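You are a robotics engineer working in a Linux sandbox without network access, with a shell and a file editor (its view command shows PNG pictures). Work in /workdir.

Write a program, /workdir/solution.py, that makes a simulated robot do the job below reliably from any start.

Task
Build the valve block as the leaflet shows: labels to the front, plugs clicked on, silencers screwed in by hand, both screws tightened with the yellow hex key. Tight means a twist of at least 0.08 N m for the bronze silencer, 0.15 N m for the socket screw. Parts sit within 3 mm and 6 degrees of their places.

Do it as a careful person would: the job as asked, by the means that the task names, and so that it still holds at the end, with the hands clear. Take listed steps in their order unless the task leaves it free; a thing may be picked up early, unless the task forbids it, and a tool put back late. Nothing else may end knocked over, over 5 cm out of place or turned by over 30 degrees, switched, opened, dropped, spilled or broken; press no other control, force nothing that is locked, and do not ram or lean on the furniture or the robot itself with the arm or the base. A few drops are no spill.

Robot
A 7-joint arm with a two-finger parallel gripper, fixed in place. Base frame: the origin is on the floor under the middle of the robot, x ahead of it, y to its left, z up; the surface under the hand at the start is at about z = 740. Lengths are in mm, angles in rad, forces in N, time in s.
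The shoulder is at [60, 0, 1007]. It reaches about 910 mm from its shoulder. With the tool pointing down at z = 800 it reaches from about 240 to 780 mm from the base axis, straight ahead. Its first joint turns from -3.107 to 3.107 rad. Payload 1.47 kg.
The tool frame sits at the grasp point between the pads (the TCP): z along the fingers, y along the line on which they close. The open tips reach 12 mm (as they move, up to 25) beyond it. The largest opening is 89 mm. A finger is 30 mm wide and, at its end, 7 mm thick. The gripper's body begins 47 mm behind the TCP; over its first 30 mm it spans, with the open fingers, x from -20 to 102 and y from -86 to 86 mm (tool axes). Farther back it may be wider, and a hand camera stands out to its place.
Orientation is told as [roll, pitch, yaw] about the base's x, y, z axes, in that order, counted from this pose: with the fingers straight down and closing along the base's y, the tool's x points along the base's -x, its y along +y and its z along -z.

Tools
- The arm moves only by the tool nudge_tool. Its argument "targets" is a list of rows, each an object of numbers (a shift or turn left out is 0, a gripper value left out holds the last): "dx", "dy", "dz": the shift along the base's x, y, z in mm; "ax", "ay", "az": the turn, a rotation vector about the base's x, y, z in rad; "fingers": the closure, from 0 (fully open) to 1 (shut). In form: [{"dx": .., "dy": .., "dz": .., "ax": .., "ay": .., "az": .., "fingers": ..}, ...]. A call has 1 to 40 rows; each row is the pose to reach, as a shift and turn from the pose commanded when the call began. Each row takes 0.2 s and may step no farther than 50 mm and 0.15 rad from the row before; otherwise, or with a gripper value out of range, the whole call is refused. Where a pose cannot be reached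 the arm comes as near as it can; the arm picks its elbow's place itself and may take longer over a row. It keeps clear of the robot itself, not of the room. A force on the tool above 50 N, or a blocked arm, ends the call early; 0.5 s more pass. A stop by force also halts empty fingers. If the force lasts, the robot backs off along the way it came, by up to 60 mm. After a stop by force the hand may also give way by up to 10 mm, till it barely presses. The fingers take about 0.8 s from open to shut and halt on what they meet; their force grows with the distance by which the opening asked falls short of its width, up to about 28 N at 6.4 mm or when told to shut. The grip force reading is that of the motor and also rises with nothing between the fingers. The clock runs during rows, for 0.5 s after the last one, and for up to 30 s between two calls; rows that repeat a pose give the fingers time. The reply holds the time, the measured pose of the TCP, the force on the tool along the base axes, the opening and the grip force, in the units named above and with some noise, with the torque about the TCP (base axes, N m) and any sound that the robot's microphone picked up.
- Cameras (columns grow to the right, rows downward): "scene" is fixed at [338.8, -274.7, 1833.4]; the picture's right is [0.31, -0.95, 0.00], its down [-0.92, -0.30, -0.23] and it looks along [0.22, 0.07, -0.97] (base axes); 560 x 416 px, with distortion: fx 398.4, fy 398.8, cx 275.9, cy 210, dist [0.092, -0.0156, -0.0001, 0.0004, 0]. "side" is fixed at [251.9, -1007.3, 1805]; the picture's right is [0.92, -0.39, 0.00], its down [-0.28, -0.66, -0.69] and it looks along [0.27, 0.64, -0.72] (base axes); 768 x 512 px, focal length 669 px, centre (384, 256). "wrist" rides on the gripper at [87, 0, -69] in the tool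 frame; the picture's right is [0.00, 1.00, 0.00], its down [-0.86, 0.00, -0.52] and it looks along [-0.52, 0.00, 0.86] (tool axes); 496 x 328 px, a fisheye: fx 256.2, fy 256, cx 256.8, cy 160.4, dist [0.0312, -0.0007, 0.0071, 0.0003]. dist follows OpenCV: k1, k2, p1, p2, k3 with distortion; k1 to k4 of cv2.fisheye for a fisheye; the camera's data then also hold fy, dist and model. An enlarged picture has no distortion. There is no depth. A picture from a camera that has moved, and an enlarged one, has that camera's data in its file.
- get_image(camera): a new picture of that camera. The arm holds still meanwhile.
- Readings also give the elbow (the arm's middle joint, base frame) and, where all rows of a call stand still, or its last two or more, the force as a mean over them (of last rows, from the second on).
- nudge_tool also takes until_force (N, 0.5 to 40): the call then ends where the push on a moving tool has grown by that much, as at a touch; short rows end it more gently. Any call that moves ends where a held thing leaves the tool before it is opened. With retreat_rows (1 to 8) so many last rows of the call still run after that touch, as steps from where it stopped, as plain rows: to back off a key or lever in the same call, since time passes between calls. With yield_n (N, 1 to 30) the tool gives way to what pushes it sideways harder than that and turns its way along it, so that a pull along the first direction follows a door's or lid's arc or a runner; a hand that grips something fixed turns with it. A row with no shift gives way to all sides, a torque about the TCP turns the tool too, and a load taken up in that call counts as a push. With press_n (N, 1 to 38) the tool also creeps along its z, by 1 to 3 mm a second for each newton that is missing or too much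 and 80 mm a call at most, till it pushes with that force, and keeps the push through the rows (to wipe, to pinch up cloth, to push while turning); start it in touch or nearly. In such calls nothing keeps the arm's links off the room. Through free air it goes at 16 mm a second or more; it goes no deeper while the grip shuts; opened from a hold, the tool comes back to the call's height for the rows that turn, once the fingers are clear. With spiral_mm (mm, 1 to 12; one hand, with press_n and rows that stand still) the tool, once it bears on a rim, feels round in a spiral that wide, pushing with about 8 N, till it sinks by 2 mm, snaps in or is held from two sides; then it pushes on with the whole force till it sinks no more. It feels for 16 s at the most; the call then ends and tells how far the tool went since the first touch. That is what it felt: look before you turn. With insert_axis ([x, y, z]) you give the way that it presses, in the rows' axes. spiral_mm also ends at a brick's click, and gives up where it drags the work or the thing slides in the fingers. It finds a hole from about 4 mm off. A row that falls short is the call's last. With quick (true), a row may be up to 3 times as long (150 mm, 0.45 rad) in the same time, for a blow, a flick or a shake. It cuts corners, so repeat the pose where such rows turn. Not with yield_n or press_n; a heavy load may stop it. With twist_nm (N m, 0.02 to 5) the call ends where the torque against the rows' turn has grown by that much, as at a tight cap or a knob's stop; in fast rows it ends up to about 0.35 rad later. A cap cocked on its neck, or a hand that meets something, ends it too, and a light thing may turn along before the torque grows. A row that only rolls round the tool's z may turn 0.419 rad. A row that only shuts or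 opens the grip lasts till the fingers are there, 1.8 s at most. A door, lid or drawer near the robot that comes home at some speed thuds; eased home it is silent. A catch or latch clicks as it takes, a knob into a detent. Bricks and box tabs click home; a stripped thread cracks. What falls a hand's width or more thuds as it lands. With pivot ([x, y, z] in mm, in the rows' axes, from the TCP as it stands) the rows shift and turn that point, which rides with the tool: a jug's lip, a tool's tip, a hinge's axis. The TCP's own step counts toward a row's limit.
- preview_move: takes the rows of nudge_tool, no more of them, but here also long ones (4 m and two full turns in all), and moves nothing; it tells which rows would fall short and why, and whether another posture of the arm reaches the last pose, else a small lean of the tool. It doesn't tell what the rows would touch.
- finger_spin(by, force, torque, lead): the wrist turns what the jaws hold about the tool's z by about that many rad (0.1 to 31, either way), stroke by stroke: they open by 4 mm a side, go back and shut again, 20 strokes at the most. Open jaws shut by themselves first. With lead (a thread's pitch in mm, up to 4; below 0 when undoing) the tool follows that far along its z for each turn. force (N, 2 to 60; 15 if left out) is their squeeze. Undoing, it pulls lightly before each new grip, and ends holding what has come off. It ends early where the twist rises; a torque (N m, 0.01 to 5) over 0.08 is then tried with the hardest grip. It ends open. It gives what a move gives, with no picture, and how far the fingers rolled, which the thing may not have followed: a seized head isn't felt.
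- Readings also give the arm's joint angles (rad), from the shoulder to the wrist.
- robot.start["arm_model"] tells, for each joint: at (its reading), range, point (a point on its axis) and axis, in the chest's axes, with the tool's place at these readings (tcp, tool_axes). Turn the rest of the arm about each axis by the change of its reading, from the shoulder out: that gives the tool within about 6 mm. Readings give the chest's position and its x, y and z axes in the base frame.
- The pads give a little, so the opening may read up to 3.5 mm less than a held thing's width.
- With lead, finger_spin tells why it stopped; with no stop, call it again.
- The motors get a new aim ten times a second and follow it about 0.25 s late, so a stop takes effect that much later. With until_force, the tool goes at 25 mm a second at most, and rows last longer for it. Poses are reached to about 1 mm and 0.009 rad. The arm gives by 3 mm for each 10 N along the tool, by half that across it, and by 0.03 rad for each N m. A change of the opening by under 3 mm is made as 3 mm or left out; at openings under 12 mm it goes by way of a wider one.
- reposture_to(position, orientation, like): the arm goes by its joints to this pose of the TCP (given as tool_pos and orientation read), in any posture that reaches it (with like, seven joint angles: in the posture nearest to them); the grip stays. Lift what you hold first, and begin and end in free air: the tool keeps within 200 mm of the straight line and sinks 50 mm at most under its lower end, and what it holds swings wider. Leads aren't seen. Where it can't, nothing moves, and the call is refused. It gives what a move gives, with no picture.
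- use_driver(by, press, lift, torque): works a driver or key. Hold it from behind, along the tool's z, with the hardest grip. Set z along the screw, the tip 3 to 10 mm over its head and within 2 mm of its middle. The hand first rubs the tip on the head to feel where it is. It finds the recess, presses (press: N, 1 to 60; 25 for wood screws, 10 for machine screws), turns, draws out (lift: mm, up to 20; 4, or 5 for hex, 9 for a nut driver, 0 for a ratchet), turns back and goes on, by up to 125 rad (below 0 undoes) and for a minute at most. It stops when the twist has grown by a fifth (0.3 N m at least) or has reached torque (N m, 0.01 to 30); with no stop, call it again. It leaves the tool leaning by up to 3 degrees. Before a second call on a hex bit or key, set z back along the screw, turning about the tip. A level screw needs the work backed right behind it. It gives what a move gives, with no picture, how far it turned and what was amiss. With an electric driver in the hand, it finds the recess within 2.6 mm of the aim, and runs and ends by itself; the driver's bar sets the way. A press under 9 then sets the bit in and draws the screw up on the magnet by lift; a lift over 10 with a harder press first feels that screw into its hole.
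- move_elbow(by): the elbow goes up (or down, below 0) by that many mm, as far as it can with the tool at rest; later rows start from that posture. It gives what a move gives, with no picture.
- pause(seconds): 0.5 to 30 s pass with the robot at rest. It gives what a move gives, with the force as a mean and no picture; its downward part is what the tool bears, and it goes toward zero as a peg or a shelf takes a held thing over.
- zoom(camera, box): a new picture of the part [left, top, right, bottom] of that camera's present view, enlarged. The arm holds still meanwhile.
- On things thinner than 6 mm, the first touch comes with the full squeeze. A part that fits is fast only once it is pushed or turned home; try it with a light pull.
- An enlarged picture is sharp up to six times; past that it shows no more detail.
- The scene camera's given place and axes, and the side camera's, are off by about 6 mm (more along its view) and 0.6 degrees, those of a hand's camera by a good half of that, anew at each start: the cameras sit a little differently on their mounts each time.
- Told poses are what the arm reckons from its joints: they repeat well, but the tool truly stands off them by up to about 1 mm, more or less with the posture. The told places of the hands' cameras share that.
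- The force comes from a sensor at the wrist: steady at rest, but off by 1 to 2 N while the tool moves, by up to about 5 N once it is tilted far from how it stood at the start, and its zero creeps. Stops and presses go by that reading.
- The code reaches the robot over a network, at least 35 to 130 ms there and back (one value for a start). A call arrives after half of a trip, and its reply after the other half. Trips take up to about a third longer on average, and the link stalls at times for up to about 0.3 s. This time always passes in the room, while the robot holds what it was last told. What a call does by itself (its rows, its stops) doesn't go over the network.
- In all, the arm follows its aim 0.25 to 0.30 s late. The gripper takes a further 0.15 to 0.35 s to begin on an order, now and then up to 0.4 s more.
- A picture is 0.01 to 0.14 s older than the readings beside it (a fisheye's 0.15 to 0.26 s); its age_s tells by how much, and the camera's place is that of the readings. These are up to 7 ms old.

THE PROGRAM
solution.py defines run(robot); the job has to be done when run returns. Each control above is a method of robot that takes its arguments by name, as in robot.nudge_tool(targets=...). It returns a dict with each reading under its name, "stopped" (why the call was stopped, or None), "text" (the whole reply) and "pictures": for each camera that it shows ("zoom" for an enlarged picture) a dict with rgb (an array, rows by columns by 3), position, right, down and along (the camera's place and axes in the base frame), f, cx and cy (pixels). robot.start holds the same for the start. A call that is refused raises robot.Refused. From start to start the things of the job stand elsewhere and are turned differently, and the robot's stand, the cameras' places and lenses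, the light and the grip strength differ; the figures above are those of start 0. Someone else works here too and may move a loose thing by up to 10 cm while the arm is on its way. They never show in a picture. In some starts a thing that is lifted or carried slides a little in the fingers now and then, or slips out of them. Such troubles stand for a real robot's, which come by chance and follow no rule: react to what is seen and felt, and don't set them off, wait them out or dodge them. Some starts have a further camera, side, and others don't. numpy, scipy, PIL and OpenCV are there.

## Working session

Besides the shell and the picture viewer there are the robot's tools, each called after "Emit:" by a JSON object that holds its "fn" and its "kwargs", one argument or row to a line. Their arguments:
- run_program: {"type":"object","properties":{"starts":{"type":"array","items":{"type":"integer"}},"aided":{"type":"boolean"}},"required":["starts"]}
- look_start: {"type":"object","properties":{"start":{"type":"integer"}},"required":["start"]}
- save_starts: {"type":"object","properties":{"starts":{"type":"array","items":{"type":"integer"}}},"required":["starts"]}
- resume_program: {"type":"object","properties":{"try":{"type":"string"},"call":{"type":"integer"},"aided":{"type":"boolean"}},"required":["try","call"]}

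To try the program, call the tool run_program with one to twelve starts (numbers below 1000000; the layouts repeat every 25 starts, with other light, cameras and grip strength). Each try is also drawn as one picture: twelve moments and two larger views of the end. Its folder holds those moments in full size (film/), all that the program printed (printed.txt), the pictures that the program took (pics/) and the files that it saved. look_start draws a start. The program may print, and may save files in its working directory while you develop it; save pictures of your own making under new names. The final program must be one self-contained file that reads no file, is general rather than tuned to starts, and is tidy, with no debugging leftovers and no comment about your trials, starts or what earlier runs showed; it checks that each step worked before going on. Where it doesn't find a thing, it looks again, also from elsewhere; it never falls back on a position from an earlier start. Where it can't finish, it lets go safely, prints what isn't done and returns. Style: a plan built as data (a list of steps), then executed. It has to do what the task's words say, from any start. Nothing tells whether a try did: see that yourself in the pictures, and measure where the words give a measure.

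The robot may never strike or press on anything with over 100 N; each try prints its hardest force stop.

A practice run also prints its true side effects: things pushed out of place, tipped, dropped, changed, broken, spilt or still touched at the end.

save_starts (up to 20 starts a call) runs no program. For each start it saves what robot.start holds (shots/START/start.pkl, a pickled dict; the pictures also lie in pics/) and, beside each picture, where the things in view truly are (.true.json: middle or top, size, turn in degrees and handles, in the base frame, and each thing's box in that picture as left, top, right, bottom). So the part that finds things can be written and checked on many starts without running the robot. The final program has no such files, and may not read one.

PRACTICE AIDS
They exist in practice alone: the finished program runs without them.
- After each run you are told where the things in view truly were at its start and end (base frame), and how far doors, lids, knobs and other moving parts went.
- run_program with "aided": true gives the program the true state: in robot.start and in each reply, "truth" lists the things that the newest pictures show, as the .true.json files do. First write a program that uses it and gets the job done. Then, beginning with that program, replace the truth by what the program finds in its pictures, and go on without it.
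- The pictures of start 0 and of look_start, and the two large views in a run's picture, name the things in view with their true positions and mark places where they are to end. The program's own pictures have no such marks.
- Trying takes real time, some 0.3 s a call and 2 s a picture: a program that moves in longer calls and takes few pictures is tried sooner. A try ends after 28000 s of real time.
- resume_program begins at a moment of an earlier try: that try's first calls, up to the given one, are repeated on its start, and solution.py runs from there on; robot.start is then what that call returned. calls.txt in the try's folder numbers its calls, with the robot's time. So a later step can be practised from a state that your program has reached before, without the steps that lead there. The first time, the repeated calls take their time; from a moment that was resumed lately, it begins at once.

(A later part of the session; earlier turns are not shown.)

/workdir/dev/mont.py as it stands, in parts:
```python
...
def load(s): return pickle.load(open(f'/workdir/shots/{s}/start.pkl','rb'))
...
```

```bash
cd /workdir; ls -R runs/003_start0; cut -c1-400 runs/003_start0/printed.txt; cat runs/003_start0/calls.txt
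```

```text
runs/003_start0:
calls.txt
film
film.png
pics
printed.txt
solution.py

runs/003_start0/film:
00_0s.png
01_0s.png
02_0s.png
03_0s.png
04_0s.png
05_0s.png
06_5s.png
07_5s.png
08_5s.png
09_5s.png
10_5s.png
11_5s.png

runs/003_start0/pics:
000_scene.json
000_scene.png
000_side.json
000_side.png
000_wrist.json
000_wrist.png
001_zoom.json
001_zoom.png
002_zoom.json
002_zoom.png
003_zoom.json
003_zoom.png
004_zoom.json
004_zoom.png
005_zoom.json
005_zoom.png
006_zoom.json
006_zoom.png
007_zoom.json
007_zoom.png
008_zoom.json
008_zoom.png
009_zoom.json
009_zoom.png
010_zoom.json
010_zoom.png
011_zoom.json
011_zoom.png
012_zoom.json
012_zoom.png
014_wrist.json
014_wrist.png
015_zoom.json
015_zoom.png
[{'name': 'air valve', 'centre': [752.0, 191.0, 760.0], 'size': [22.0, 52.0, 41.0], 'yaw': -117.0, 'tilt': 0, 'foot_top_z': [740.0, 781.0]}, {'name': 'air valve', 'centre': [770.0, 118.0, 760.0], 'size': [22.0, 52.0, 41.0], 'yaw': -109.0, 'tilt': 0, 'foot_top_z': [740.0, 781.0]}, {'name': 'air valve', 'centre': [658.0, 73.0, 760.0], 'size': [22.0, 52.0, 41.0], 'yaw': -76.0, 'tilt': 0, 'foot_top_z'
2.82 times; it has an f, cx and cy of its own
{'position': array([ 338.8, -274.7, 1833.4]), 'right': array([ 0.3117, -0.9502,  0.    ]), 'down': array([-0.9246, -0.3033, -0.2306]), 'along': array([ 0.2192,  0.0719, -0.973 ]), 'f': 1123.2, 'cx': 102.7, 'cy': 524.5, 'age_s': 0.037} (414, 560, 3)
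{'position': array([ 338.8, -274.7, 1833.4]), 'right': array([ 0.3117, -0.9502,  0.    ]), 'down': array([-0.9246, -0.3033, -0.2306]), 'along': array([ 0.2192,  0.0719, -0.973 ]), 'f': 2500.8, 'cx': 161.3, 'cy': 1082.1, 'age_s': 0.017} (414, 560, 3)
{'position': array([ 338.8, -274.7, 1833.4]), 'right': array([ 0.3117, -0.9502,  0.    ]), 'down': array([-0.9246, -0.3033, -0.2306]), 'along': array([ 0.2192,  0.0719, -0.973 ]), 'f': 2232.0, 'cx': -293.3, 'cy': 908.5, 'age_s': 0.04} (414, 560, 3)
{'position': array([ 338.8, -274.7, 1833.4]), 'right': array([ 0.3117, -0.9502,  0.    ]), 'down': array([-0.9246, -0.3033, -0.2306]), 'along': array([ 0.2192,  0.0719, -0.973 ]), 'f': 2487.5, 'cx': 192.5, 'cy': 834.4, 'age_s': 0.04} (414, 560, 3)
{'position': array([ 338.8, -274.7, 1833.4]), 'right': array([ 0.3117, -0.9502,  0.    ]), 'down': array([-0.9246, -0.3033, -0.2306]), 'along': array([ 0.2192,  0.0719, -0.973 ]), 'f': 2481.2, 'cx': -146.8, 'cy': 709.8, 'age_s': 0.029} (414, 560, 3)
{'position': array([ 338.8, -274.7, 1833.4]), 'right': array([ 0.3117, -0.9502,  0.    ]), 'down': array([-0.9246, -0.3033, -0.2306]), 'along': array([ 0.2192,  0.0719, -0.973 ]), 'f': 2475.3, 'cx': -359.2, 'cy': 646.4, 'age_s': 0.019} (414, 560, 3)
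{'position': array([ 338.8, -274.7, 1833.4]), 'right': array([ 0.3117, -0.9502,  0.    ]), 'down': array([-0.9246, -0.3033, -0.2306]), 'along': array([ 0.2192,  0.0719, -0.973 ]), 'f': 1863.2, 'cx': 284.0, 'cy': 288.1, 'age_s': 0.019} (414, 560, 3)
{'position': array([ 338.8, -274.7, 1833.4]), 'right': array([ 0.3117, -0.9502,  0.    ]), 'down': array([-0.9246, -0.3033, -0.2306]), 'along': array([ 0.2192,  0.0719, -0.973 ]), 'f': 2074.6, 'cx': 723.3, 'cy': 568.0, 'age_s': 0.032} (414, 560, 3)
{'position': array([ 338.8, -274.7, 1833.4]), 'right': array([ 0.3117, -0.9502,  0.    ]), 'down': array([-0.9246, -0.3033, -0.2306]), 'along': array([ 0.2192,  0.0719, -0.973 ]), 'f': 1380.8, 'cx': -60.1, 'cy': 138.0, 'age_s': 0.021} (414, 560, 3)
{'position': array([  251.9, -1007.3,  1805. ]), 'right': array([ 0.9195, -0.3931,  0.    ]), 'down': array([-0.2832, -0.6623, -0.6936]), 'along': array([ 0.2727,  0.6378, -0.7203]), 'f': 2979.6, 'cx': 290.5, 'cy': 93.5, 'age_s': 0.04} (512, 768, 3)
{'position': array([  251.9, -1007.3,  1805. ]), 'right': array([ 0.9195, -0.3931,  0.    ]), 'down': array([-0.2832, -0.6623, -0.6936]), 'along': array([ 0.2727,  0.6378, -0.7203]), 'f': 2015.6, 'cx': 155.1, 'cy': -192.8, 'age_s': 0.04} (512, 768, 3)
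{'position': array([  251.9, -1007.3,  1805. ]), 'right': array([ 0.9195, -0.3931,  0.    ]), 'down': array([-0.2832, -0.6623, -0.6936]), 'along': array([ 0.2727,  0.6378, -0.7203]), 'f': 2979.6, 'cx': 468.6, 'cy': 538.7, 'age_s': 0.03} (512, 768, 3)
time: 4.4
tool_pos: [554.3, -155.0, 981.5]
orientation: [0.0, 0.0, 0.0]
wrist_force: [-0.3, 0.0, 0.2]
moment: [0.01, -0.04, -0.01]
opening: 88.8
finger_force: 0.1
joint angles: [1.682, -0.532, -1.735, 1.785, -0.546, 1.304, -3.06]
elbow: [129.0, -149.2, 1255.0]
joints allow a turn about the tool's z of: [6.283, -0.175]
chest position: [-0.0, -0.0, 1007.0]
chest axes: [[1.0, 0.0, 0.0], [0.0, 1.0, 0.0], [0.0, 0.0, 1.0]] dict_keys(['stopped', 'text', 'time', 'tool_pos', 'orientation', 'wrist_force', 'moment', 'opening', 'finger_force', 'joint angles', 'elbow', "joints allow a turn about the tool's z of", 'chest position', 'chest axes', 'truth', 'pictures']) dict_keys([])
[{'name': 'air valve', 'centre': [752.0, 191.0, 760.0], 'size': [22.0, 52.0, 41.0], 'yaw': -117.0, 'tilt': 0, 'foot_top_z': [740.0, 781.0]}, {'name': 'air valve', 'centre': [770.0, 118.0, 760.0], 'size': [22.0, 52.0, 41.0], 'yaw': -109.0, 'tilt': 0, 'foot_top_z': [740.0, 781.0]}, {'name': 'air valve', 'centre': [658.0, 73.0, 760.0], 'size': [22.0, 52.0, 41.0], 'yaw': -76.0, 'tilt': 0, 'foot_top_z'
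taken
[{'name': 'air valve', 'centre': [752.0, 191.0, 760.0], 'size': [22.0, 52.0, 41.0], 'yaw': -117.0, 'tilt': 0, 'foot_top_z': [740.0, 781.0]}, {'name': 'air valve', 'centre': [770.0, 118.0, 760.0], 'size': [22.0, 52.0, 41.0], 'yaw': -109.0, 'tilt': 0, 'foot_top_z': [740.0, 781.0]}, {'name': 'air valve', 'centre': [658.0, 73.0, 760.0], 'size': [22.0, 52.0, 41.0], 'yaw': -76.0, 'tilt': 0, 'foot_top_z'
{'position': array([ 467.9, -155.4, 1050.7]), 'right': array([-1.0e-04,  1.0e+00,  1.1e-03]), 'down': array([ 8.566e-01, -5.000e-04,  5.159e-01]), 'along': array([ 0.5159,  0.0009, -0.8566]), 'f': 447.2, 'cx': 251.9, 'cy': 284.3, 'age_s': 0.226} (496, 496, 3)
1.75 times; it has an f, cx and cy of its own
[{'name': 'air valve', 'centre': [752.0, 191.0, 760.0], 'size': [22.0, 52.0, 41.0], 'yaw': -117.0, 'tilt': 0, 'foot_top_z': [740.0, 781.0]}, {'name': 'air valve', 'centre': [770.0, 118.0, 760.0], 'size': [22.0, 52.0, 41.0], 'yaw': -109.0, 'tilt': 0, 'foot_top_z': [740.0, 781.0]}, {'name': 'air valve', 'centre': [658.0, 73.0, 760.0], 'size': [22.0, 52.0, 41.0], 'yaw': -76.0, 'tilt': 0, 'foot_top_z'
['Refused', 'start']
1 0.1 s zoom
2 0.1 s zoom
3 0.2 s zoom
4 0.3 s zoom
5 0.4 s zoom
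6 0.5 s zoom
7 0.6 s zoom
8 0.7 s zoom
9 0.8 s zoom
10 0.9 s zoom
11 1.0 s zoom
12 1.1 s zoom
13 4.4 s nudge_tool
14 4.5 s get_image
15 4.6 s zoom
```

```bash
cd /workdir; cat > dev/grid.py <<'E'
import sys
from PIL import Image
import numpy as np, cv2
# grid.py out cols scale files...
out,cols,scale=sys.argv[1],int(sys.argv[2]),float(sys.argv[3])
ims=[]
for f in sys.argv[4:]:
    im=np.array(Image.open(f).convert('RGB'))
    im=cv2.resize(im,None,fx=scale,fy=scale,interpolation=cv2.INTER_CUBIC if scale>1 else cv2.INTER_AREA)
    cv2.putText(im,f.split('/')[-1][:-4],(3,12),0,0.45,(0,255,0),1)
    ims.append(im)
h=max(i.shape[0] for i in ims); w=max(i.shape[1] for i in ims)
rows=(len(ims)+cols-1)//cols
G=np.zeros((rows*h,cols*w,3),np.uint8)
for k,i in enumerate(ims):
    r,c=divmod(k,cols); G[r*h:r*h+i.shape[0],c*w:c*w+i.shape[1]]=i
Image.fromarray(G).save(out)
E
P=runs/003_start0/pics; python3 dev/grid.py view/a.png 3 1 $P/00[1-9]_zoom.png; python3 dev/grid.py view/b.png 2 1 $P/01[0-25]_zoom.png
```

```text
(no output)
```

View /workdir/view/a.png

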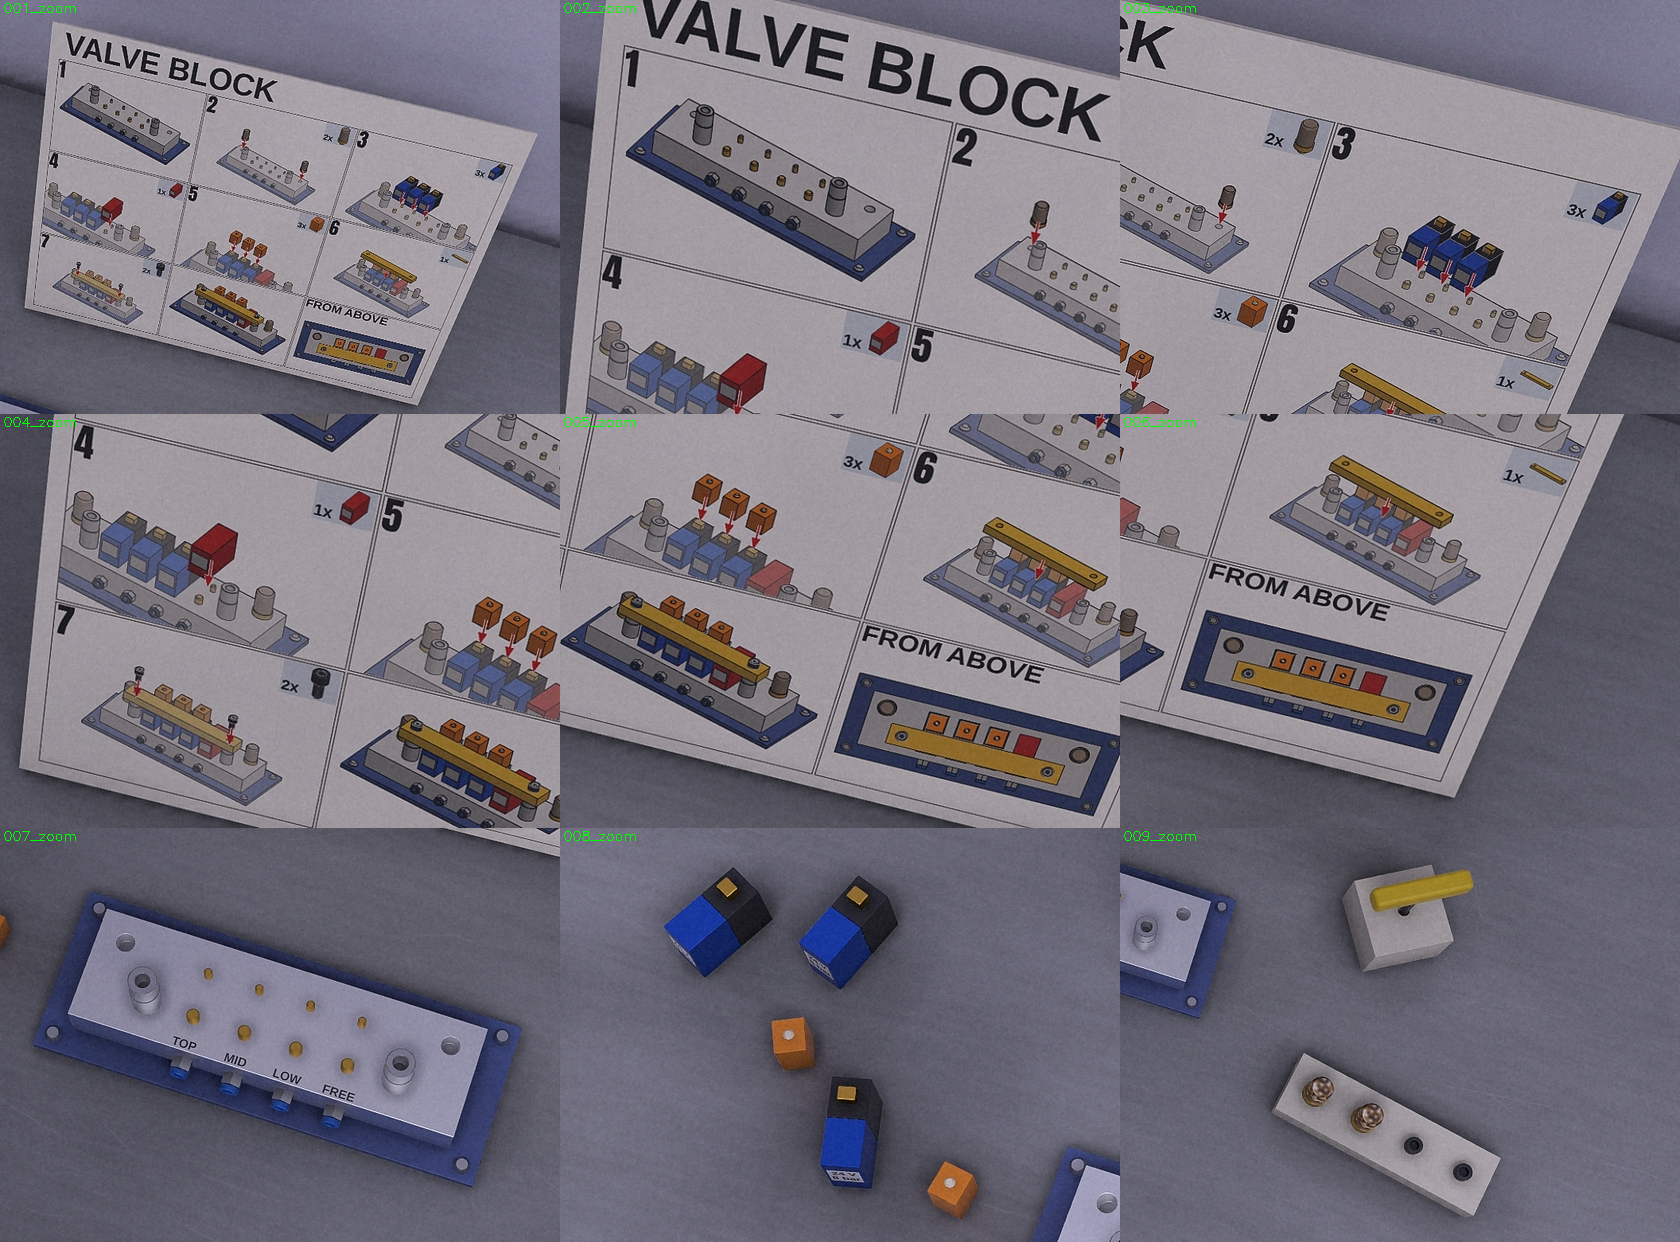

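View /workdir/view/b.png

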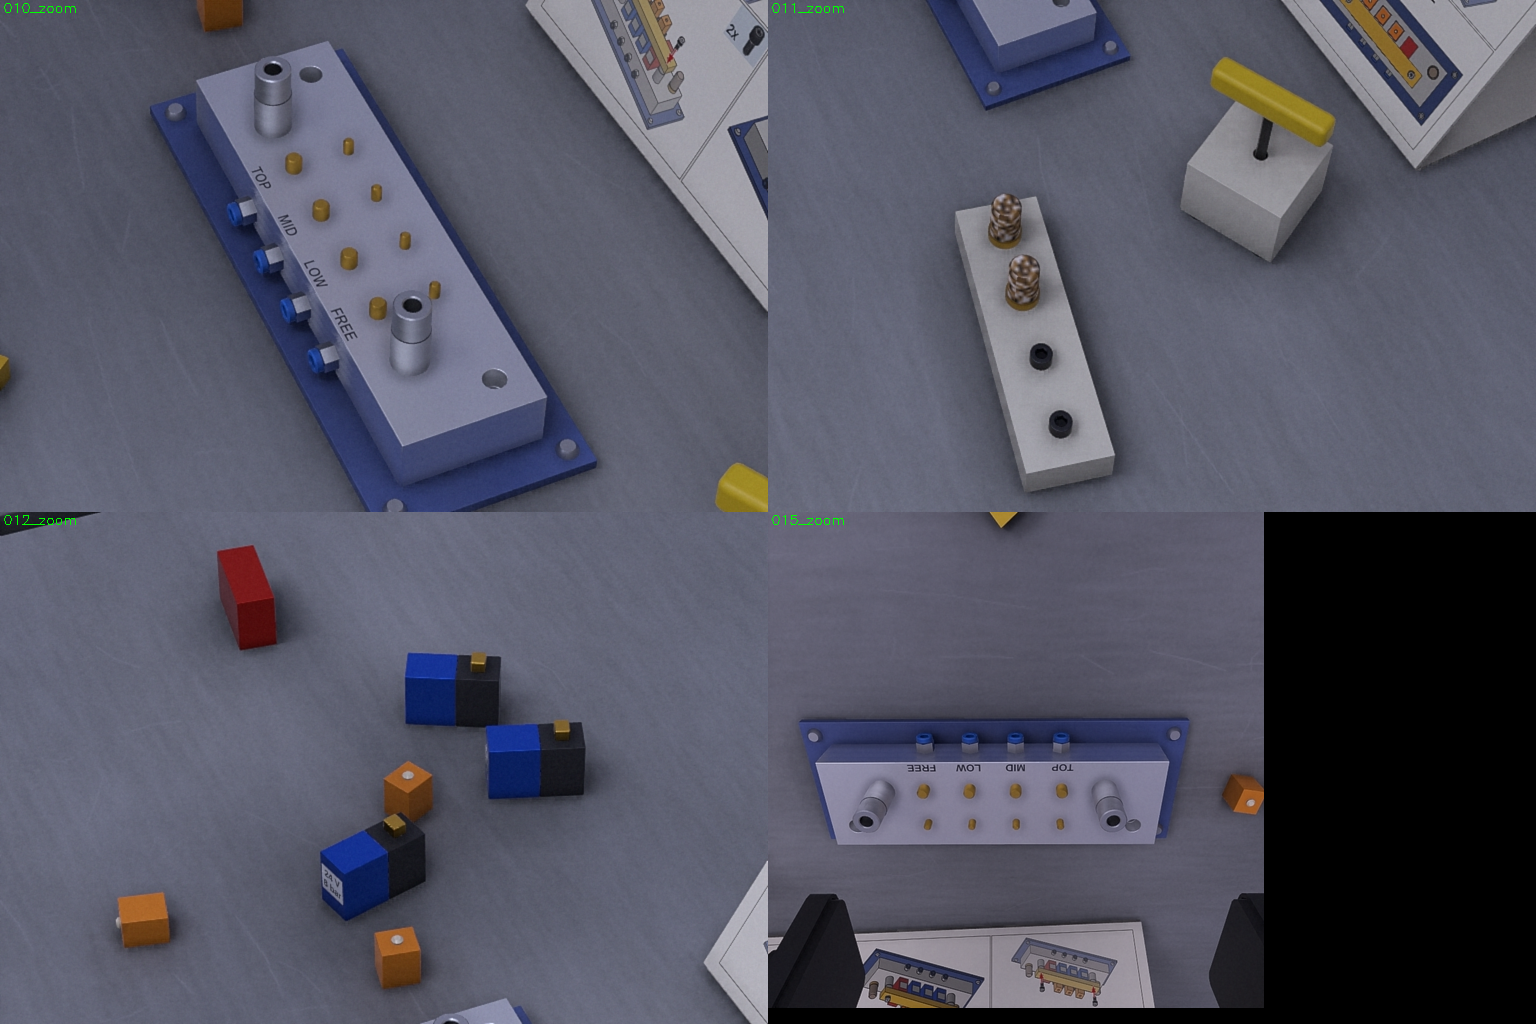

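View /workdir/runs/003_start0/film.png

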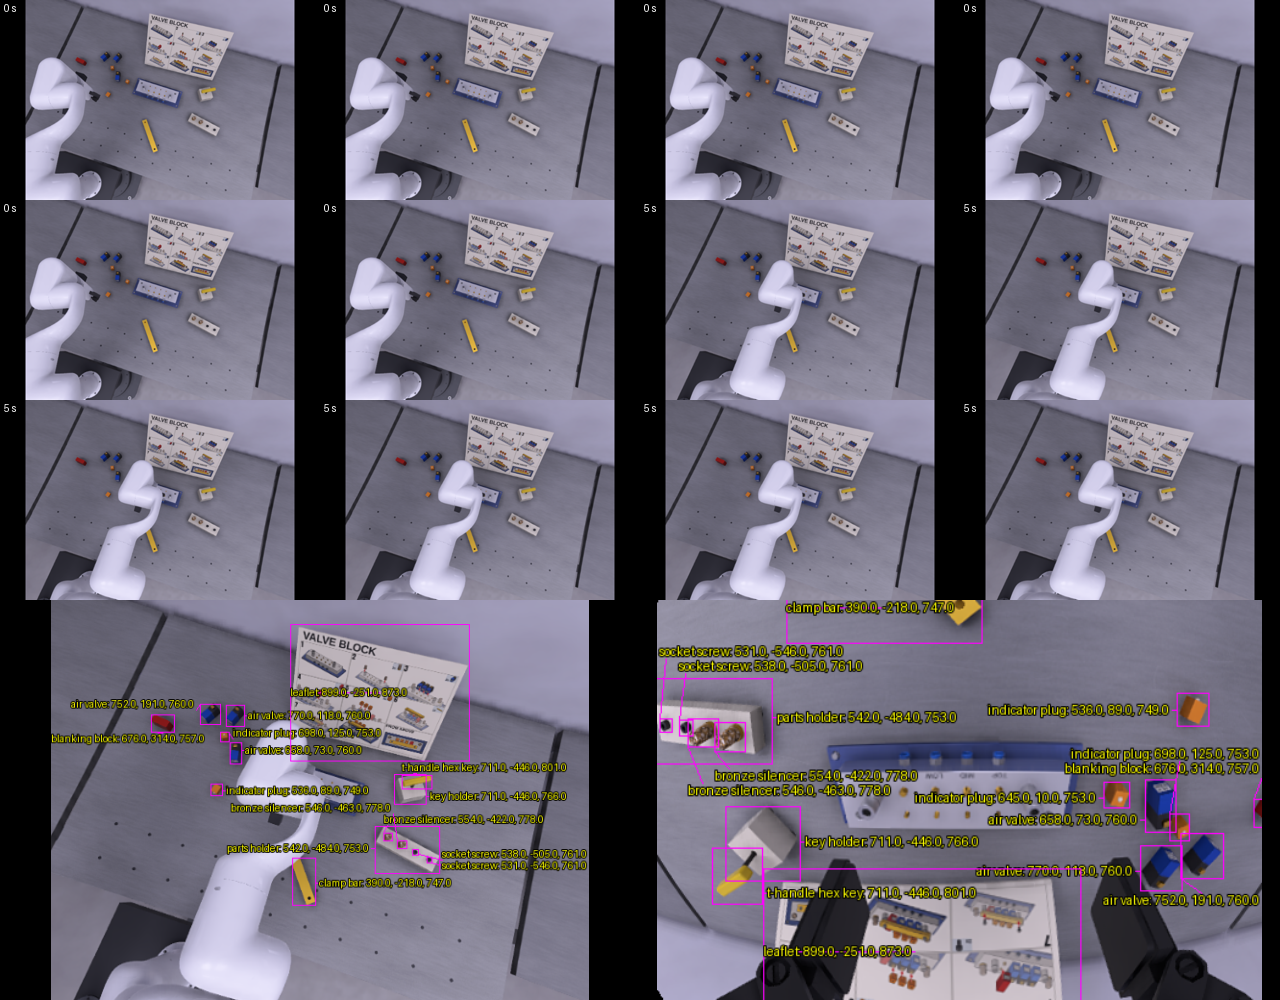

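```bash
cd /workdir; python3 - <<'E'
import json,pickle,glob
import numpy as np
np.set_printoptions(precision=3,suppress=True,linewidth=200)
for s in range(25):
    d=pickle.load(open(f'shots/{s}/start.pkl','rb'))
    p=d['pictures']['scene'];w=d['pictures']['wrist']
    print(s,p['position'],p['along'],p['f'],p['rgb'].shape,'|',w['position']-np.array(d['tool_pos']),w['f'],w['cx'],w['cy'],w['rgb'].shape,np.array(d['joint angles']))
E
```

```text
0 [ 338.8 -274.7 1833.4] [ 0.219  0.072 -0.973] 398.4 (416, 560, 3) | [-87.   -0.1  69.4] 256.2 256.8 160.4 (328, 496, 3) [ 0.944 -0.325 -0.641  2.115 -0.199  1.295 -2.758]
1 [ 268.3   61.2 1815.4] [ 0.253 -0.114 -0.961] 454.7 (416, 560, 3) | [-86.7   0.   69.2] 256.2 256.8 160.4 (328, 496, 3) [ 0.897  0.063  0.014  1.599 -0.002  1.478 -2.231]
2 [ 346.5   50.8 1798.8] [ 0.204  0.036 -0.978] 465.9 (416, 560, 3) | [-87.1   0.2  69.3] 256.2 256.8 160.4 (328, 496, 3) [ 0.929  0.03   0.031  1.731 -0.002  1.379 -2.182]
3 [ 125.7 -277.1 2087.8] [ 0.308  0.175 -0.935] 547.2 (416, 560, 3) | [-86.3  -0.1  69.1] 256.2 256.8 160.4 (328, 496, 3) [-0.63  -0.08   0.04   1.962  0.002  1.26   2.55 ]
4 [ 389.5  -77.1 1757.1] [ 0.167  0.083 -0.983] 411.8 (416, 560, 3) | [-86.6   0.   69.2] 256.2 256.8 160.4 (328, 496, 3) [-0.599 -0.517  0.276  2.182  0.134  1.463  2.768]
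5 [ 323.9  -59.5 1792.3] [ 0.238 -0.029 -0.971] 470.0 (416, 560, 3) | [-86.2  -0.5  69.4] 256.2 256.8 160.4 (328, 496, 3) [-0.953 -0.161 -0.01   1.99  -0.002  1.312  2.176]
6 [ 310.4   65.6 1813.8] [ 0.198 -0.1   -0.975] 444.1 (416, 560, 3) | [-86.5  -0.4  69.4] 256.2 256.8 160.4 (328, 496, 3) [ 1.248 -0.836 -0.775  2.176 -0.546  1.625 -2.506]
7 [ 320.8  116.9 1808.3] [ 0.276 -0.07  -0.959] 426.5 (416, 560, 3) | [-86.9   0.1  69.2] 256.2 256.8 160.4 (328, 496, 3) [ 0.709  0.031  0.033  1.831 -0.002  1.279 -2.402]
8 [ 303.3 -154.3 1807. ] [ 0.219  0.121 -0.968] 386.3 (416, 560, 3) | [-86.8  -0.4  69. ] 256.2 256.8 160.4 (328, 496, 3) [ 1.18  -0.663 -0.637  2.161 -0.377  1.545 -2.482]
9 [ 140.6  -47.3 2107. ] [ 0.339  0.051 -0.939] 547.2 (416, 560, 3) | [-86.7   0.2  69.2] 256.2 256.8 160.4 (328, 496, 3) [ 0.871  0.072  0.016  1.531 -0.002  1.539 -2.255]
10 [ 320.6  -72.6 1779.5] [ 0.261 -0.027 -0.965] 475.5 (416, 560, 3) | [-86.3   0.1  69.5] 256.2 256.8 160.4 (328, 496, 3) [-1.285  0.038  0.552  1.689 -0.021  1.419  2.41 ]
11 [ 246.8 -174.9 2084.9] [ 0.209  0.186 -0.96 ] 517.3 (416, 560, 3) | [-86.3   0.5  68.9] 256.2 256.8 160.4 (328, 496, 3) [-0.756 -0.274  0.408  2.122  0.112  1.272  2.749]
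12 [ 124.9   20.  2127.3] [ 0.344  0.007 -0.939] 547.2 (416, 560, 3) | [-86.8   0.3  69.4] 256.2 256.8 160.4 (328, 496, 3) [ 1.374 -0.787 -1.037  2.03  -0.656  1.58  -2.648]
13 [ 232.8 -233.7 2061.6] [ 0.266  0.224 -0.938] 492.9 (416, 560, 3) | [-86.4  -0.3  69.8] 256.2 256.8 160.4 (328, 496, 3) [ 0.744 -0.272 -0.017  1.904 -0.005  1.51  -2.416]
14 [ 565.1 -150.7 1854.4] [-0.034  0.12  -0.992] 364.3 (416, 560, 3) | [-87.1   0.1  69.2] 256.2 256.8 160.4 (328, 496, 3) [ 0.771  0.038  0.026  1.695 -0.002  1.408 -2.342]
15 [ 318.   195.1 1744.4] [ 0.245 -0.279 -0.929] 426.6 (416, 560, 3) | [-86.7   0.4  69.3] 256.2 256.8 160.4 (328, 496, 3) [-0.6   -0.037  0.023  1.682  0.     1.494  2.562]
16 [ 717.5  -59.6 1824. ] [-0.241 -0.03  -0.97 ] 469.9 (416, 560, 3) | [-86.8   0.1  69.4] 256.2 256.8 160.4 (328, 496, 3) [-0.634 -0.218 -0.042  1.957 -0.009  1.403  2.468]
17 [ 189.5  202.8 2089.5] [ 0.251 -0.234 -0.939] 547.2 (416, 560, 3) | [-86.7   0.   69.2] 256.2 256.8 160.4 (328, 496, 3) [ 1.339 -0.806 -0.761  2.175 -0.522  1.609 -2.407]
18 [ 341.7  -28.9 1826.2] [ 0.211 -0.046 -0.976] 452.5 (416, 560, 3) | [-86.6   0.3  69.3] 256.2 256.8 160.4 (328, 496, 3) [ 0.796  0.04   0.024  1.719 -0.002  1.384 -2.321]
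19 [ 684.4 -208.8 1831. ] [-0.177  0.172 -0.969] 400.9 (416, 560, 3) | [-86.8   0.   69.2] 256.2 256.8 160.4 (328, 496, 3) [-0.604  0.023 -0.054  1.852  0.002  1.265  2.484]
20 [  47.3 -188.4 2083.7] [ 0.328  0.143 -0.934] 547.2 (416, 560, 3) | [-86.9   0.4  69.3] 256.2 256.8 160.4 (328, 496, 3) [-0.649 -0.316  0.192  2.197  0.061  1.255  2.655]
21 [ 338.7  129.8 1780.3] [ 0.194 -0.102 -0.976] 435.1 (416, 560, 3) | [-86.3   0.1  69.1] 256.2 256.8 160.4 (328, 496, 3) [ 1.199 -0.578 -0.536  2.086 -0.283  1.567 -2.403]
22 [ 223.4  154.8 2119. ] [ 0.248 -0.148 -0.957] 547.2 (416, 560, 3) | [-86.3  -0.5  69.3] 256.2 256.8 160.4 (328, 496, 3) [-0.756 -0.276  0.408  2.103  0.113  1.293  2.747]
23 [ 625.6  -31.3 1829.3] [-0.149 -0.009 -0.989] 411.0 (416, 560, 3) | [-86.4  -0.3  69.4] 256.2 256.8 160.4 (328, 496, 3) [ 0.723  0.033  0.031  1.822 -0.002  1.286 -2.388]
24 [ 203.8  161.5 1761.1] [ 0.359  0.006 -0.933] 510.3 (416, 560, 3) | [-87.    0.2  69.1] 256.2 256.8 160.4 (328, 496, 3) [ 1.642 -0.548 -1.246  1.957 -0.525  1.403 -2.599]
```

```bash
cd /workdir; cat > dev/base0.py <<'E'
import math, pickle, time
import numpy as np
import cv2
from scipy.spatial.transform import Rotation as Rot
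DOWN=np.diag([-1.,1.,-1.])
def rz(a): return Rot.from_rotvec([0,0,a]).as_matrix()
def ry(a): return Rot.from_rotvec([0,a,0]).as_matrix()
def rx(a): return Rot.from_rotvec([a,0,0]).as_matrix()
LOG=[]
class Arm:
    def __init__(s,robot):
        s.robot=robot; s.r=robot.start
        s.wr=dict(f=256.2,fy=256.,cx=256.8,cy=160.4,dist=[0.0312,-0.0007,0.0071,0.0003])
    @property
    def p(s): return np.array(s.r['tool_pos'])
    @property
    def R(s): return Rot.from_euler('xyz',s.r['orientation']).as_matrix()@DOWN
    @property
    def q(s): return np.array(s.r['joint angles'])
    def show(s,tag=''):
        r=s.r
        print(tag,'t',r['time'],'p',r['tool_pos'],'o',r['orientation'],'F',r['wrist_force'],'M',r['moment'],'op',r['opening'],'ff',r['finger_force'],'q',r['joint angles'],'stop',r['stopped'])
        extra=[l for l in r['text'].split('\n') if l.split(':')[0] not in ('time','tool_pos','orientation','wrist_force','moment','opening','finger_force','joint angles','elbow','chest position','chest axes')]
        if extra: print('     ',extra)
    def rows(s,rows,**kw):
        s.r=s.robot.nudge_tool(targets=rows,**kw); return s.r
    def go(s,p,R=None,step=40,turn=.14,fingers=None,spin=None,hold=0,**kw):
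        d=np.array(p,float)-s.p
        if R is None: R=s.R
        pre=rz(spin) if spin else np.eye(3)
        w=Rot.from_matrix(R@(pre@s.R).T).as_rotvec()
        n=max(1,int(np.ceil(max(np.linalg.norm(d)/step,(np.linalg.norm(w)+abs(spin or 0))/turn))))
        ts=np.arange(1,n+1)/n
        t0=0
        for c in range(0,n,20):
            rows=[]
            M0=Rot.from_rotvec(w*t0)*Rot.from_rotvec([0,0,(spin or 0)*t0])
            for t in ts[c:c+20]:
                M=Rot.from_rotvec(w*t)*Rot.from_rotvec([0,0,(spin or 0)*t])
                a=(M*M0.inv()).as_rotvec(); dd=d*(t-t0)
                row=dict(dx=dd[0],dy=dd[1],dz=dd[2],ax=a[0],ay=a[1],az=a[2])
                if fingers is not None: row['fingers']=fingers
                rows.append({k:float(v) for k,v in row.items()})
            t0=ts[c:c+20][-1]
            if t0==1: rows+= [rows[-1]]*hold
            s.rows(rows,**kw)
            if s.r['stopped']: break
        return s.r
    def to(s,p,yaw,tilt=0,**kw):
        R=rz(yaw)@ry(tilt)@DOWN
        x=-s.R[:,0]; y=s.R[:,1]; cur=math.atan2(-y[0],y[1])
        az0=math.atan2(s.p[1],s.p[0]-60); az1=math.atan2(p[1],p[0]-60)
        q7=s.q[6]
        want=(az1-math.pi-yaw+math.pi)%(2*math.pi)-math.pi
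        spin=-(want-q7)+(az1-az0)
        spin=(yaw-cur)+2*math.pi*round((spin-(yaw-cur))/(2*math.pi))
        return s.go(p,R,spin=spin,**kw)
    def grip(s,w):
        s.rows([dict(fingers=float(np.clip(1-w/89,0,1)))]); return s.r
    def cam(s):
        R=s.R; pos=s.p+R@[87,0,-69]
        a=np.array([-.5158,0,.8567]); d=np.array([-.8567,0,-.5158])
        return pos,R@np.array([[0,1,0],d,a]).T
    def look(s,pt,rad,tag=''):
        pos,C=s.cam(); v=C.T@(np.array(pt)-pos)
        th=math.atan2(math.hypot(v[0],v[1]),v[2]); k=s.wr['dist']
        td=th*(1+k[0]*th**2+k[1]*th**4+k[2]*th**6)
        u=np.array([256.8,160.4])+256*td*v[:2]/max(1e-9,math.hypot(v[0],v[1]))
        h=256*rad/np.linalg.norm(v)
        box=[max(0,u[0]-h),max(0,u[1]-h),min(496,u[0]+h),min(328,u[1]+h)]
        r=s.robot.zoom(camera='wrist',box=[int(round(b)) for b in box])
        LOG.append(dict(tag=tag,pic=r['pictures']['zoom'],p=s.p,R=s.R,q=s.q,opening=s.r['opening'],box=box))
        return r
    def snap(s,tag=''):
        r=s.robot.get_image(camera='wrist')
        LOG.append(dict(tag=tag,pic=r['pictures']['wrist'],p=s.p,R=s.R,q=s.q,opening=s.r['opening']))
        return r
    def zoomfix(s,camera,pt,rad,tag=''):
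        c=s.fixed[camera]; C=np.array([c['right'],c['down'],c['along']]); v=C@(np.array(pt)-c['position'])
        u=np.array([c['cx'],c['cy']])+c['f']*v[:2]/v[2]; h=c['f']*rad/v[2]
        r=s.robot.zoom(camera=camera,box=[int(round(b)) for b in (u[0]-h*1.35,u[1]-h,u[0]+h*1.35,u[1]+h)])
        LOG.append(dict(tag=tag,pic=r['pictures']['zoom'],p=s.p,R=s.R,q=s.q,opening=s.r['opening']))
        return r
def save(): pickle.dump(LOG,open('log.pkl','wb'))
E
cat > dev/e1.py <<'E'
def run(robot):
    import os; print(os.getcwd(), os.listdir('.'))
    a=Arm(robot); a.show()
    M=np.array([640,-160,770.])
    t=time.time()
    for yaw,dist,h,tilt in [(-90,50,900,0),(-135,50,900,0),(180,50,900,0),(135,50,900,0),(90,50,900,0),(45,50,900,0)]:
        y=math.radians(yaw)
        p=M+rz(y)@[-30,0,0]; p[2]=h
        a.to(p,y,hold=1); a.show(f'{yaw} {p}')
        a.look(M,150,f'man{yaw}')
        print('real',time.time()-t)
    # close ups on ports and posts
    for yaw,tilt,pt in [(90,0,[655,-60,770]),(180,0,[655,-60,770]),(180,0,[640,-160,770]),(180,0,[640,-260,770]),(-90,0,[640,-260,770]),(-90,0,[640,-160,770])]:
        y=math.radians(yaw)
        p=np.array(pt)+rz(y)@[20,0,0]; p[2]=850
        a.to(p,y,hold=1); a.show(f'{yaw} {p}')
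        a.look(pt,60,f'cl{yaw}')
        print('real',time.time()-t)
    a.go(a.p+[0,0,80])
    a.to([500,-160,900],-math.pi/2,hold=1)
    for w in (89,70,50,30,20,10,0):
        a.grip(w); a.show(f'grip{w}'); a.snap(f'f{w}')
        r=robot.zoom(camera='wrist',box=[156,150,356,328]); LOG.append(dict(tag=f'fz{w}',pic=r['pictures']['zoom'],p=a.p,R=a.R,q=a.q,opening=a.r['opening']))
    save()
E
cat dev/base0.py dev/e1.py > solution.py
```

```text
(no output)
```

Emit:
{"fn": "run_program", "kwargs": {
  "starts": [0]
}}

```text
start 0: the program ran to its end; ended at 39 s after 47 calls; force stops 0; side effects: none; picture: runs/004_start0/film.png
truly, at the start (base frame, mm): air valve middle [752.0, 191.0, 760.0], turned -117.0 degrees; air valve middle [770.0, 118.0, 760.0], turned -109.0 degrees; air valve middle [658.0, 73.0, 760.0], turned -76.0 degrees; blanking block middle [676.0, 314.0, 757.0], turned 173.0 degrees; clamp bar middle [390.0, -218.0, 747.0], turned 39.0 degrees; indicator plug middle [536.0, 89.0, 749.0], turned 167.0 degrees; indicator plug middle [698.0, 125.0, 753.0], turned -64.0 degrees; indicator plug middle [645.0, 10.0, 753.0], turned -99.0 degrees; bronze silencer middle [554.0, -422.0, 778.0], turned -101.0 degrees; socket screw middle [538.0, -505.0, 761.0], turned -101.0 degrees; bronze silencer middle [546.0, -463.0, 778.0], turned -101.0 degrees; socket screw middle [531.0, -546.0, 761.0], turned -101.0 degrees
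truly, at the end (base frame, mm): air valve middle [752.0, 191.0, 760.0], turned -117.0 degrees; air valve middle [770.0, 118.0, 760.0], turned -109.0 degrees; air valve middle [658.0, 73.0, 760.0], turned -76.0 degrees; blanking block middle [676.0, 314.0, 757.0], turned 173.0 degrees; clamp bar middle [390.0, -218.0, 747.0], turned 39.0 degrees; indicator plug middle [536.0, 89.0, 749.0], turned 167.0 degrees; indicator plug middle [698.0, 125.0, 753.0], turned -64.0 degrees; indicator plug middle [645.0, 10.0, 753.0], turned -99.0 degrees; bronze silencer middle [554.0, -422.0, 778.0], turned -101.0 degrees; socket screw middle [538.0, -505.0, 761.0], turned -101.0 degrees; bronze silencer middle [546.0, -463.0, 778.0], turned -101.0 degrees; socket screw middle [531.0, -546.0, 761.0], turned -101.0 degrees; t-handle hex key middle [711.0, -446.0, 801.0], turned -59.0 degrees; parts holder middle [542.0, -484.0, 753.0], turned -101.0 degrees; key holder middle [711.0, -446.0, 766.0], turned -59.0 degrees; leaflet middle [899.0, -251.0, 873.0], turned -87.0 degrees
, 850.2] o [0.0, 0.0, -1.567] F [0.0, -0.1, -0.1] M [0.01, 0.0, 0.0] op 88.8 ff 0.1 q [0.051, 0.864, -0.764, 1.333, 0.606, 1.182, -2.337] stop None
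      ["joints allow a turn about the tool's z of: [5.585, -0.873]"]
real 36.03054404258728
-90 [ 640. -180.  850.] t 26.8 p [640.1, -179.2, 849.9] o [0.0, 0.0, -1.569] F [0.3, -0.4, 0.3] M [0.04, 0.03, 0.0] op 88.8 ff 0.0 q [0.304, 0.744, -0.801, 1.56, 0.579, 1.089, -2.211] stop None
      ["joints allow a turn about the tool's z of: [5.411, -1.047]"]
real 38.77150106430054
grip89 t 30.3 p [500.5, -160.0, 900.4] o [0.0, -0.002, -1.571] F [0.2, 0.2, 0.1] M [-0.03, 0.03, 0.0] op 88.8 ff 0.0 q [0.761, 0.173, -1.143, 2.15, 0.195, 0.927, -2.065] stop None
      ['mean force: [0.19, 0.17, 0.11]', "joints allow a turn about the tool's z of: [5.76, -1.047]"]
grip70 t 31.6 p [500.5, -160.0, 900.5] o [0.0, -0.002, -1.571] F [0.2, 0.4, 0.1] M [-0.07, 0.02, 0.0] op 70.0 ff 0.1 q [0.761, 0.173, -1.143, 2.15, 0.195, 0.927, -2.065] stop None
      ['mean force: [0.16, 0.16, 0.11]', "joints allow a turn about the tool's z of: [5.76, -1.047]"]
grip50 t 33.2 p [500.5, -160.0, 900.5] o [0.0, -0.002, -1.571] F [0.1, 0.2, 0.1] M [-0.03, 0.01, -0.01] op 50.0 ff 0.0 q [0.761, 0.173, -1.143, 2.15, 0.195, 0.927, -2.065] stop None
      ['mean force: [0.15, 0.18, 0.09]', "joints allow a turn about the tool's z of: [5.76, -1.047]"]
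grip30 t 34.6 p [500.5, -160.0, 900.5] o [0.0, -0.002, -1.571] F [0.0, 0.4, 0.0] M [-0.07, 0.0, 0.0] op 30.0 ff 0.1 q [0.761, 0.173, -1.143, 2.15, 0.195, 0.927, -2.065] stop None
      ['mean force: [0.17, 0.17, 0.1]', "joints allow a turn about the tool's z of: [5.76, -1.047]"]
grip20 t 36.0 p [500.5, -160.0, 900.5] o [0.0, -0.002, -1.571] F [0.0, 0.2, 0.0] M [-0.02, 0.01, -0.01] op 20.0 ff 0.1 q [0.761, 0.173, -1.143, 2.15, 0.195, 0.927, -2.065] stop None
      ['mean force: [0.13, 0.17, 0.08]', "joints allow a turn about the tool's z of: [5.76, -1.047]"]
grip10 t 37.3 p [500.5, -160.0, 900.5] o [0.0, -0.002, -1.571] F [0.2, 0.1, -0.1] M [-0.02, 0.03, 0.0] op 10.0 ff 0.0 q [0.761, 0.173, -1.143, 2.15, 0.195, 0.927, -2.065] stop None
      ['mean force: [0.13, 0.16, 0.08]', "joints allow a turn about the tool's z of: [5.76, -1.047]"]
grip0 t 38.7 p [500.5, -160.0, 900.5] o [0.0, -0.002, -1.571] F [0.1, 0.0, 0.0] M [0.0, 0.02, 0.0] op 0.0 ff 22.3 q [0.761, 0.173, -1.143, 2.15, 0.195, 0.927, -2.065] stop None
      ['mean force: [0.15, 0.17, 0.09]', "joints allow a turn about the tool's z of: [5.76, -1.047]"]
```

```bash
cd /workdir; ls runs/004_start0 . ; grep -v 'joints allow' runs/004_start0/printed.txt | cut -c1-250 | head -30; P=runs/004_start0/pics; ls $P/*.png | tr '\n' ' '
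```

```text
.:
dev
pics
runs
shots
solution.py
start0
view

runs/004_start0:
calls.txt
film
film.png
log.pkl
pics
printed.txt
solution.py
/workdir/runs/004_start0 ['.link', 'solution.py', 'printed.txt', 'pics']
 t 0.0 p [455.1, 84.0, 1031.2] o [0.0, 0.0, 0.0] F [0.0, 0.0, 0.0] M [0.0, 0.0, 0.0] op 88.8 ff 0.0 q [0.944, -0.325, -0.641, 2.115, -0.199, 1.295, -2.758] stop None
-90 [ 640. -130.  900.] t 3.2 p [639.7, -129.8, 899.7] o [0.004, 0.004, -1.571] F [-0.2, 0.1, -0.2] M [-0.03, -0.04, 0.0] op 88.8 ff 0.0 q [0.419, 0.632, -0.834, 1.58, 0.504, 1.154, -2.098] stop None
real 3.3502769470214844
-135 [ 661.21320344 -138.78679656  900.        ] t 5.3 p [661.2, -139.1, 900.7] o [-0.004, 0.0, -2.354] F [-0.2, 0.4, -0.2] M [-0.05, -0.03, 0.0] op 88.8 ff 0.2 q [0.41, 0.77, -0.927, 1.431, 0.627, 1.255, -1.363] stop None
real 6.889115571975708
180 [ 670. -160.  900.] t 7.4 p [670.0, -159.5, 899.3] o [-0.002, -0.006, 3.138] F [-0.1, -0.1, 0.2] M [0.01, -0.01, 0.0] op 88.8 ff 0.1 q [0.398, 0.888, -1.047, 1.337, 0.761, 1.342, -0.646] stop None
real 9.82262897491455
135 [ 661.21320344 -181.21320344  900.        ] t 9.5 p [661.0, -181.8, 900.3] o [0.005, 0.0, 2.358] F [0.1, 0.1, 0.0] M [-0.01, 0.01, 0.0] op 88.8 ff 0.2 q [0.414, 0.946, -1.161, 1.347, 0.853, 1.382, 0.056] stop None
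real 12.86920952796936
90 [ 640. -190.  900.] t 11.6 p [640.8, -190.1, 900.1] o [-0.004, 0.004, 1.569] F [0.1, 0.2, -0.2] M [-0.02, 0.02, 0.0] op 88.8 ff 0.1 q [0.492, 0.976, -1.279, 1.45, 0.935, 1.396, 0.759] stop None
real 16.318628311157227
45 [ 618.78679656 -181.21320344  900.        ] t 13.7 p [618.3, -181.1, 899.7] o [-0.003, -0.004, 0.784] F [0.1, 0.0, 0.1] M [0.01, 0.02, 0.0] op 88.8 ff 0.1 q [0.606, 1.028, -1.417, 1.571, 1.026, 1.435, 1.471] stop None
real 19.343866109848022
90 [655. -40. 850.] t 15.8 p [655.0, -39.4, 850.2] o [0.005, 0.002, 1.573] F [0.0, 0.0, 0.2] M [-0.01, 0.0, 0.01] op 88.8 ff 0.0 q [0.789, 1.021, -1.257, 1.569, 0.993, 1.309, 0.958] stop None
real 22.159058809280396
180 [635. -60. 850.] t 19.0 p [635.0, -60.5, 850.5] o [0.0, 0.0, -3.138] F [0.1, 0.0, -0.2] M [0.0, 0.01, 0.0] op 88.8 ff 0.1 q [0.74, 0.827, -1.103, 1.686, 0.803, 1.15, -0.593] stop None
real 26.334330320358276
180 [ 620. -160.  850.] t 20.5 p [620.1, -160.7, 849.3] o [0.0, -0.002, 3.136] F [0.1, 0.1, 0.2] M [-0.02, 0.01, 0.01] op 88.8 ff 0.0 q [0.552, 0.841, -1.096, 1.663, 0.808, 1.161, -0.756] stop None
real 28.9446439743042
180 [ 620. -260.  850.] t 22.0 p [619.4, -259.9, 850.0] o [-0.002, 0.003, -3.142] F [-0.1, 0.1, 0.1] M [-0.01, -0.02, 0.0] op 88.8 ff 0.1 q [0.279, 0.915, -1.044, 1.485, 0.82, 1.218, -0.883] stop None
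real 31.591453552246094
-90 [ 640. -280.  850.] t 25.3 p [640.4, -279.8, 850.2] o [0.0, 0.0, -1.567] F [0.0, -0.1, -0.1] M [0.01, 0.0, 0.0] op 88.8 ff 0.1 q [0.051, 0.864, -0.764, 1.333, 0.606, 1.182, -2.337] stop None
real 36.03054404258728
-90 [ 640. -180.  850.] t 26.8 p [640.1, -179.2, 849.9] o [0.0, 0.0, -1.569] F [0.3, -0.4, 0.3] M [0.04, 0.03, 0.0] op 88.8 ff 0.0 q [0.304, 0.744, -0.801, 1.56, 0.579, 1.089, -2.211] stop None
real 38.77150106430054
grip89 t 30.3 p [500.5, -160.0, 900.4] o [0.0, -0.002, -1.571] F [0.2, 0.2, 0.1] M [-0.03, 0.03, 0.0] op 88.8 ff 0.0 q [0.761, 0.173, -1.143, 2.15, 0.195, 0.927, -2.065] stop None
grip70 t 31.6 p [500.5, -160.0, 900.5] o [0.0, -0.002, -1.571] F [0.2, 0.4, 0.1] M [-0.07, 0.02, 0.0] op 70.0 ff 0.1 q [0.761, 0.173, -1.143, 2.15, 0.195, 0.927, -2.065] stop None
grip50 t 33.2 p [500.5, -160.0, 900.5] o [0.0, -0.002, -1.571] F [0.1, 0.2, 0.1] M [-0.03, 0.01, -0.01] op 50.0 ff 0.0 q [0.761, 0.173, -1.143, 2.15, 0.195, 0.927, -2.065] stop None
grip30 t 34.6 p [500.5, -160.0, 900.5] o [0.0, -0.002, -1.571] F [0.0, 0.4, 0.0] M [-0.07, 0.0, 0.0] op 30.0 ff 0.1 q [0.761, 0.173, -1.143, 2.15, 0.195, 0.927, -2.065] stop None
runs/004_start0/pics/000_scene.png runs/004_start0/pics/000_side.png runs/004_start0/pics/000_wrist.png runs/004_start0/pics/002_zoom.png runs/004_start0/pics/005_zoom.png runs/004_start0/pics/007_zoom.png runs/004_start0/pics/009_zoom.png runs/004_start0/pics/012_zoom.png runs/004_start0/pics/014_zoom.png runs/004_start0/pics/016_zoom.png runs/004_start0/pics/019_zoom.png runs/004_start0/pics/021_zoom.png runs/004_start0/pics/023_zoom.png runs/004_start0/pics/026_zoom.png runs/004_start0/pics/028_zoom.png runs/004_start0/pics/032_wrist.png runs/004_start0/pics/034_zoom.png runs/004_start0/pics/036_wrist.png runs/004_start0/pics/037_zoom.png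 runs/004_start0/pics/039_wrist.png runs/004_start0/pics/040_zoom.png runs/004_start0/pics/042_wrist.png runs/004_start0/pics/043_zoom.png runs/004_start0/pics/046_wrist.png runs/004_start0/pics/047_zoom.png runs/004_start0/pics/049_wrist.png runs/004_start0/pics/050_zoom.png runs/004_start0/pics/052_wrist.png runs/004_start0/pics/053_zoom.png 
```

```bash
cd /workdir; P=runs/004_start0/pics; python3 dev/grid.py view/a.png 4 0.9 $P/0{02,05,07,09,12,14,16,19,21,23,26,28}_zoom.png; python3 dev/grid.py view/b.png 4 0.7 $P/0{32,39,46,52}_wrist.png $P/0{34,40,47,53}_zoom.png
```

```text
(no output)
```

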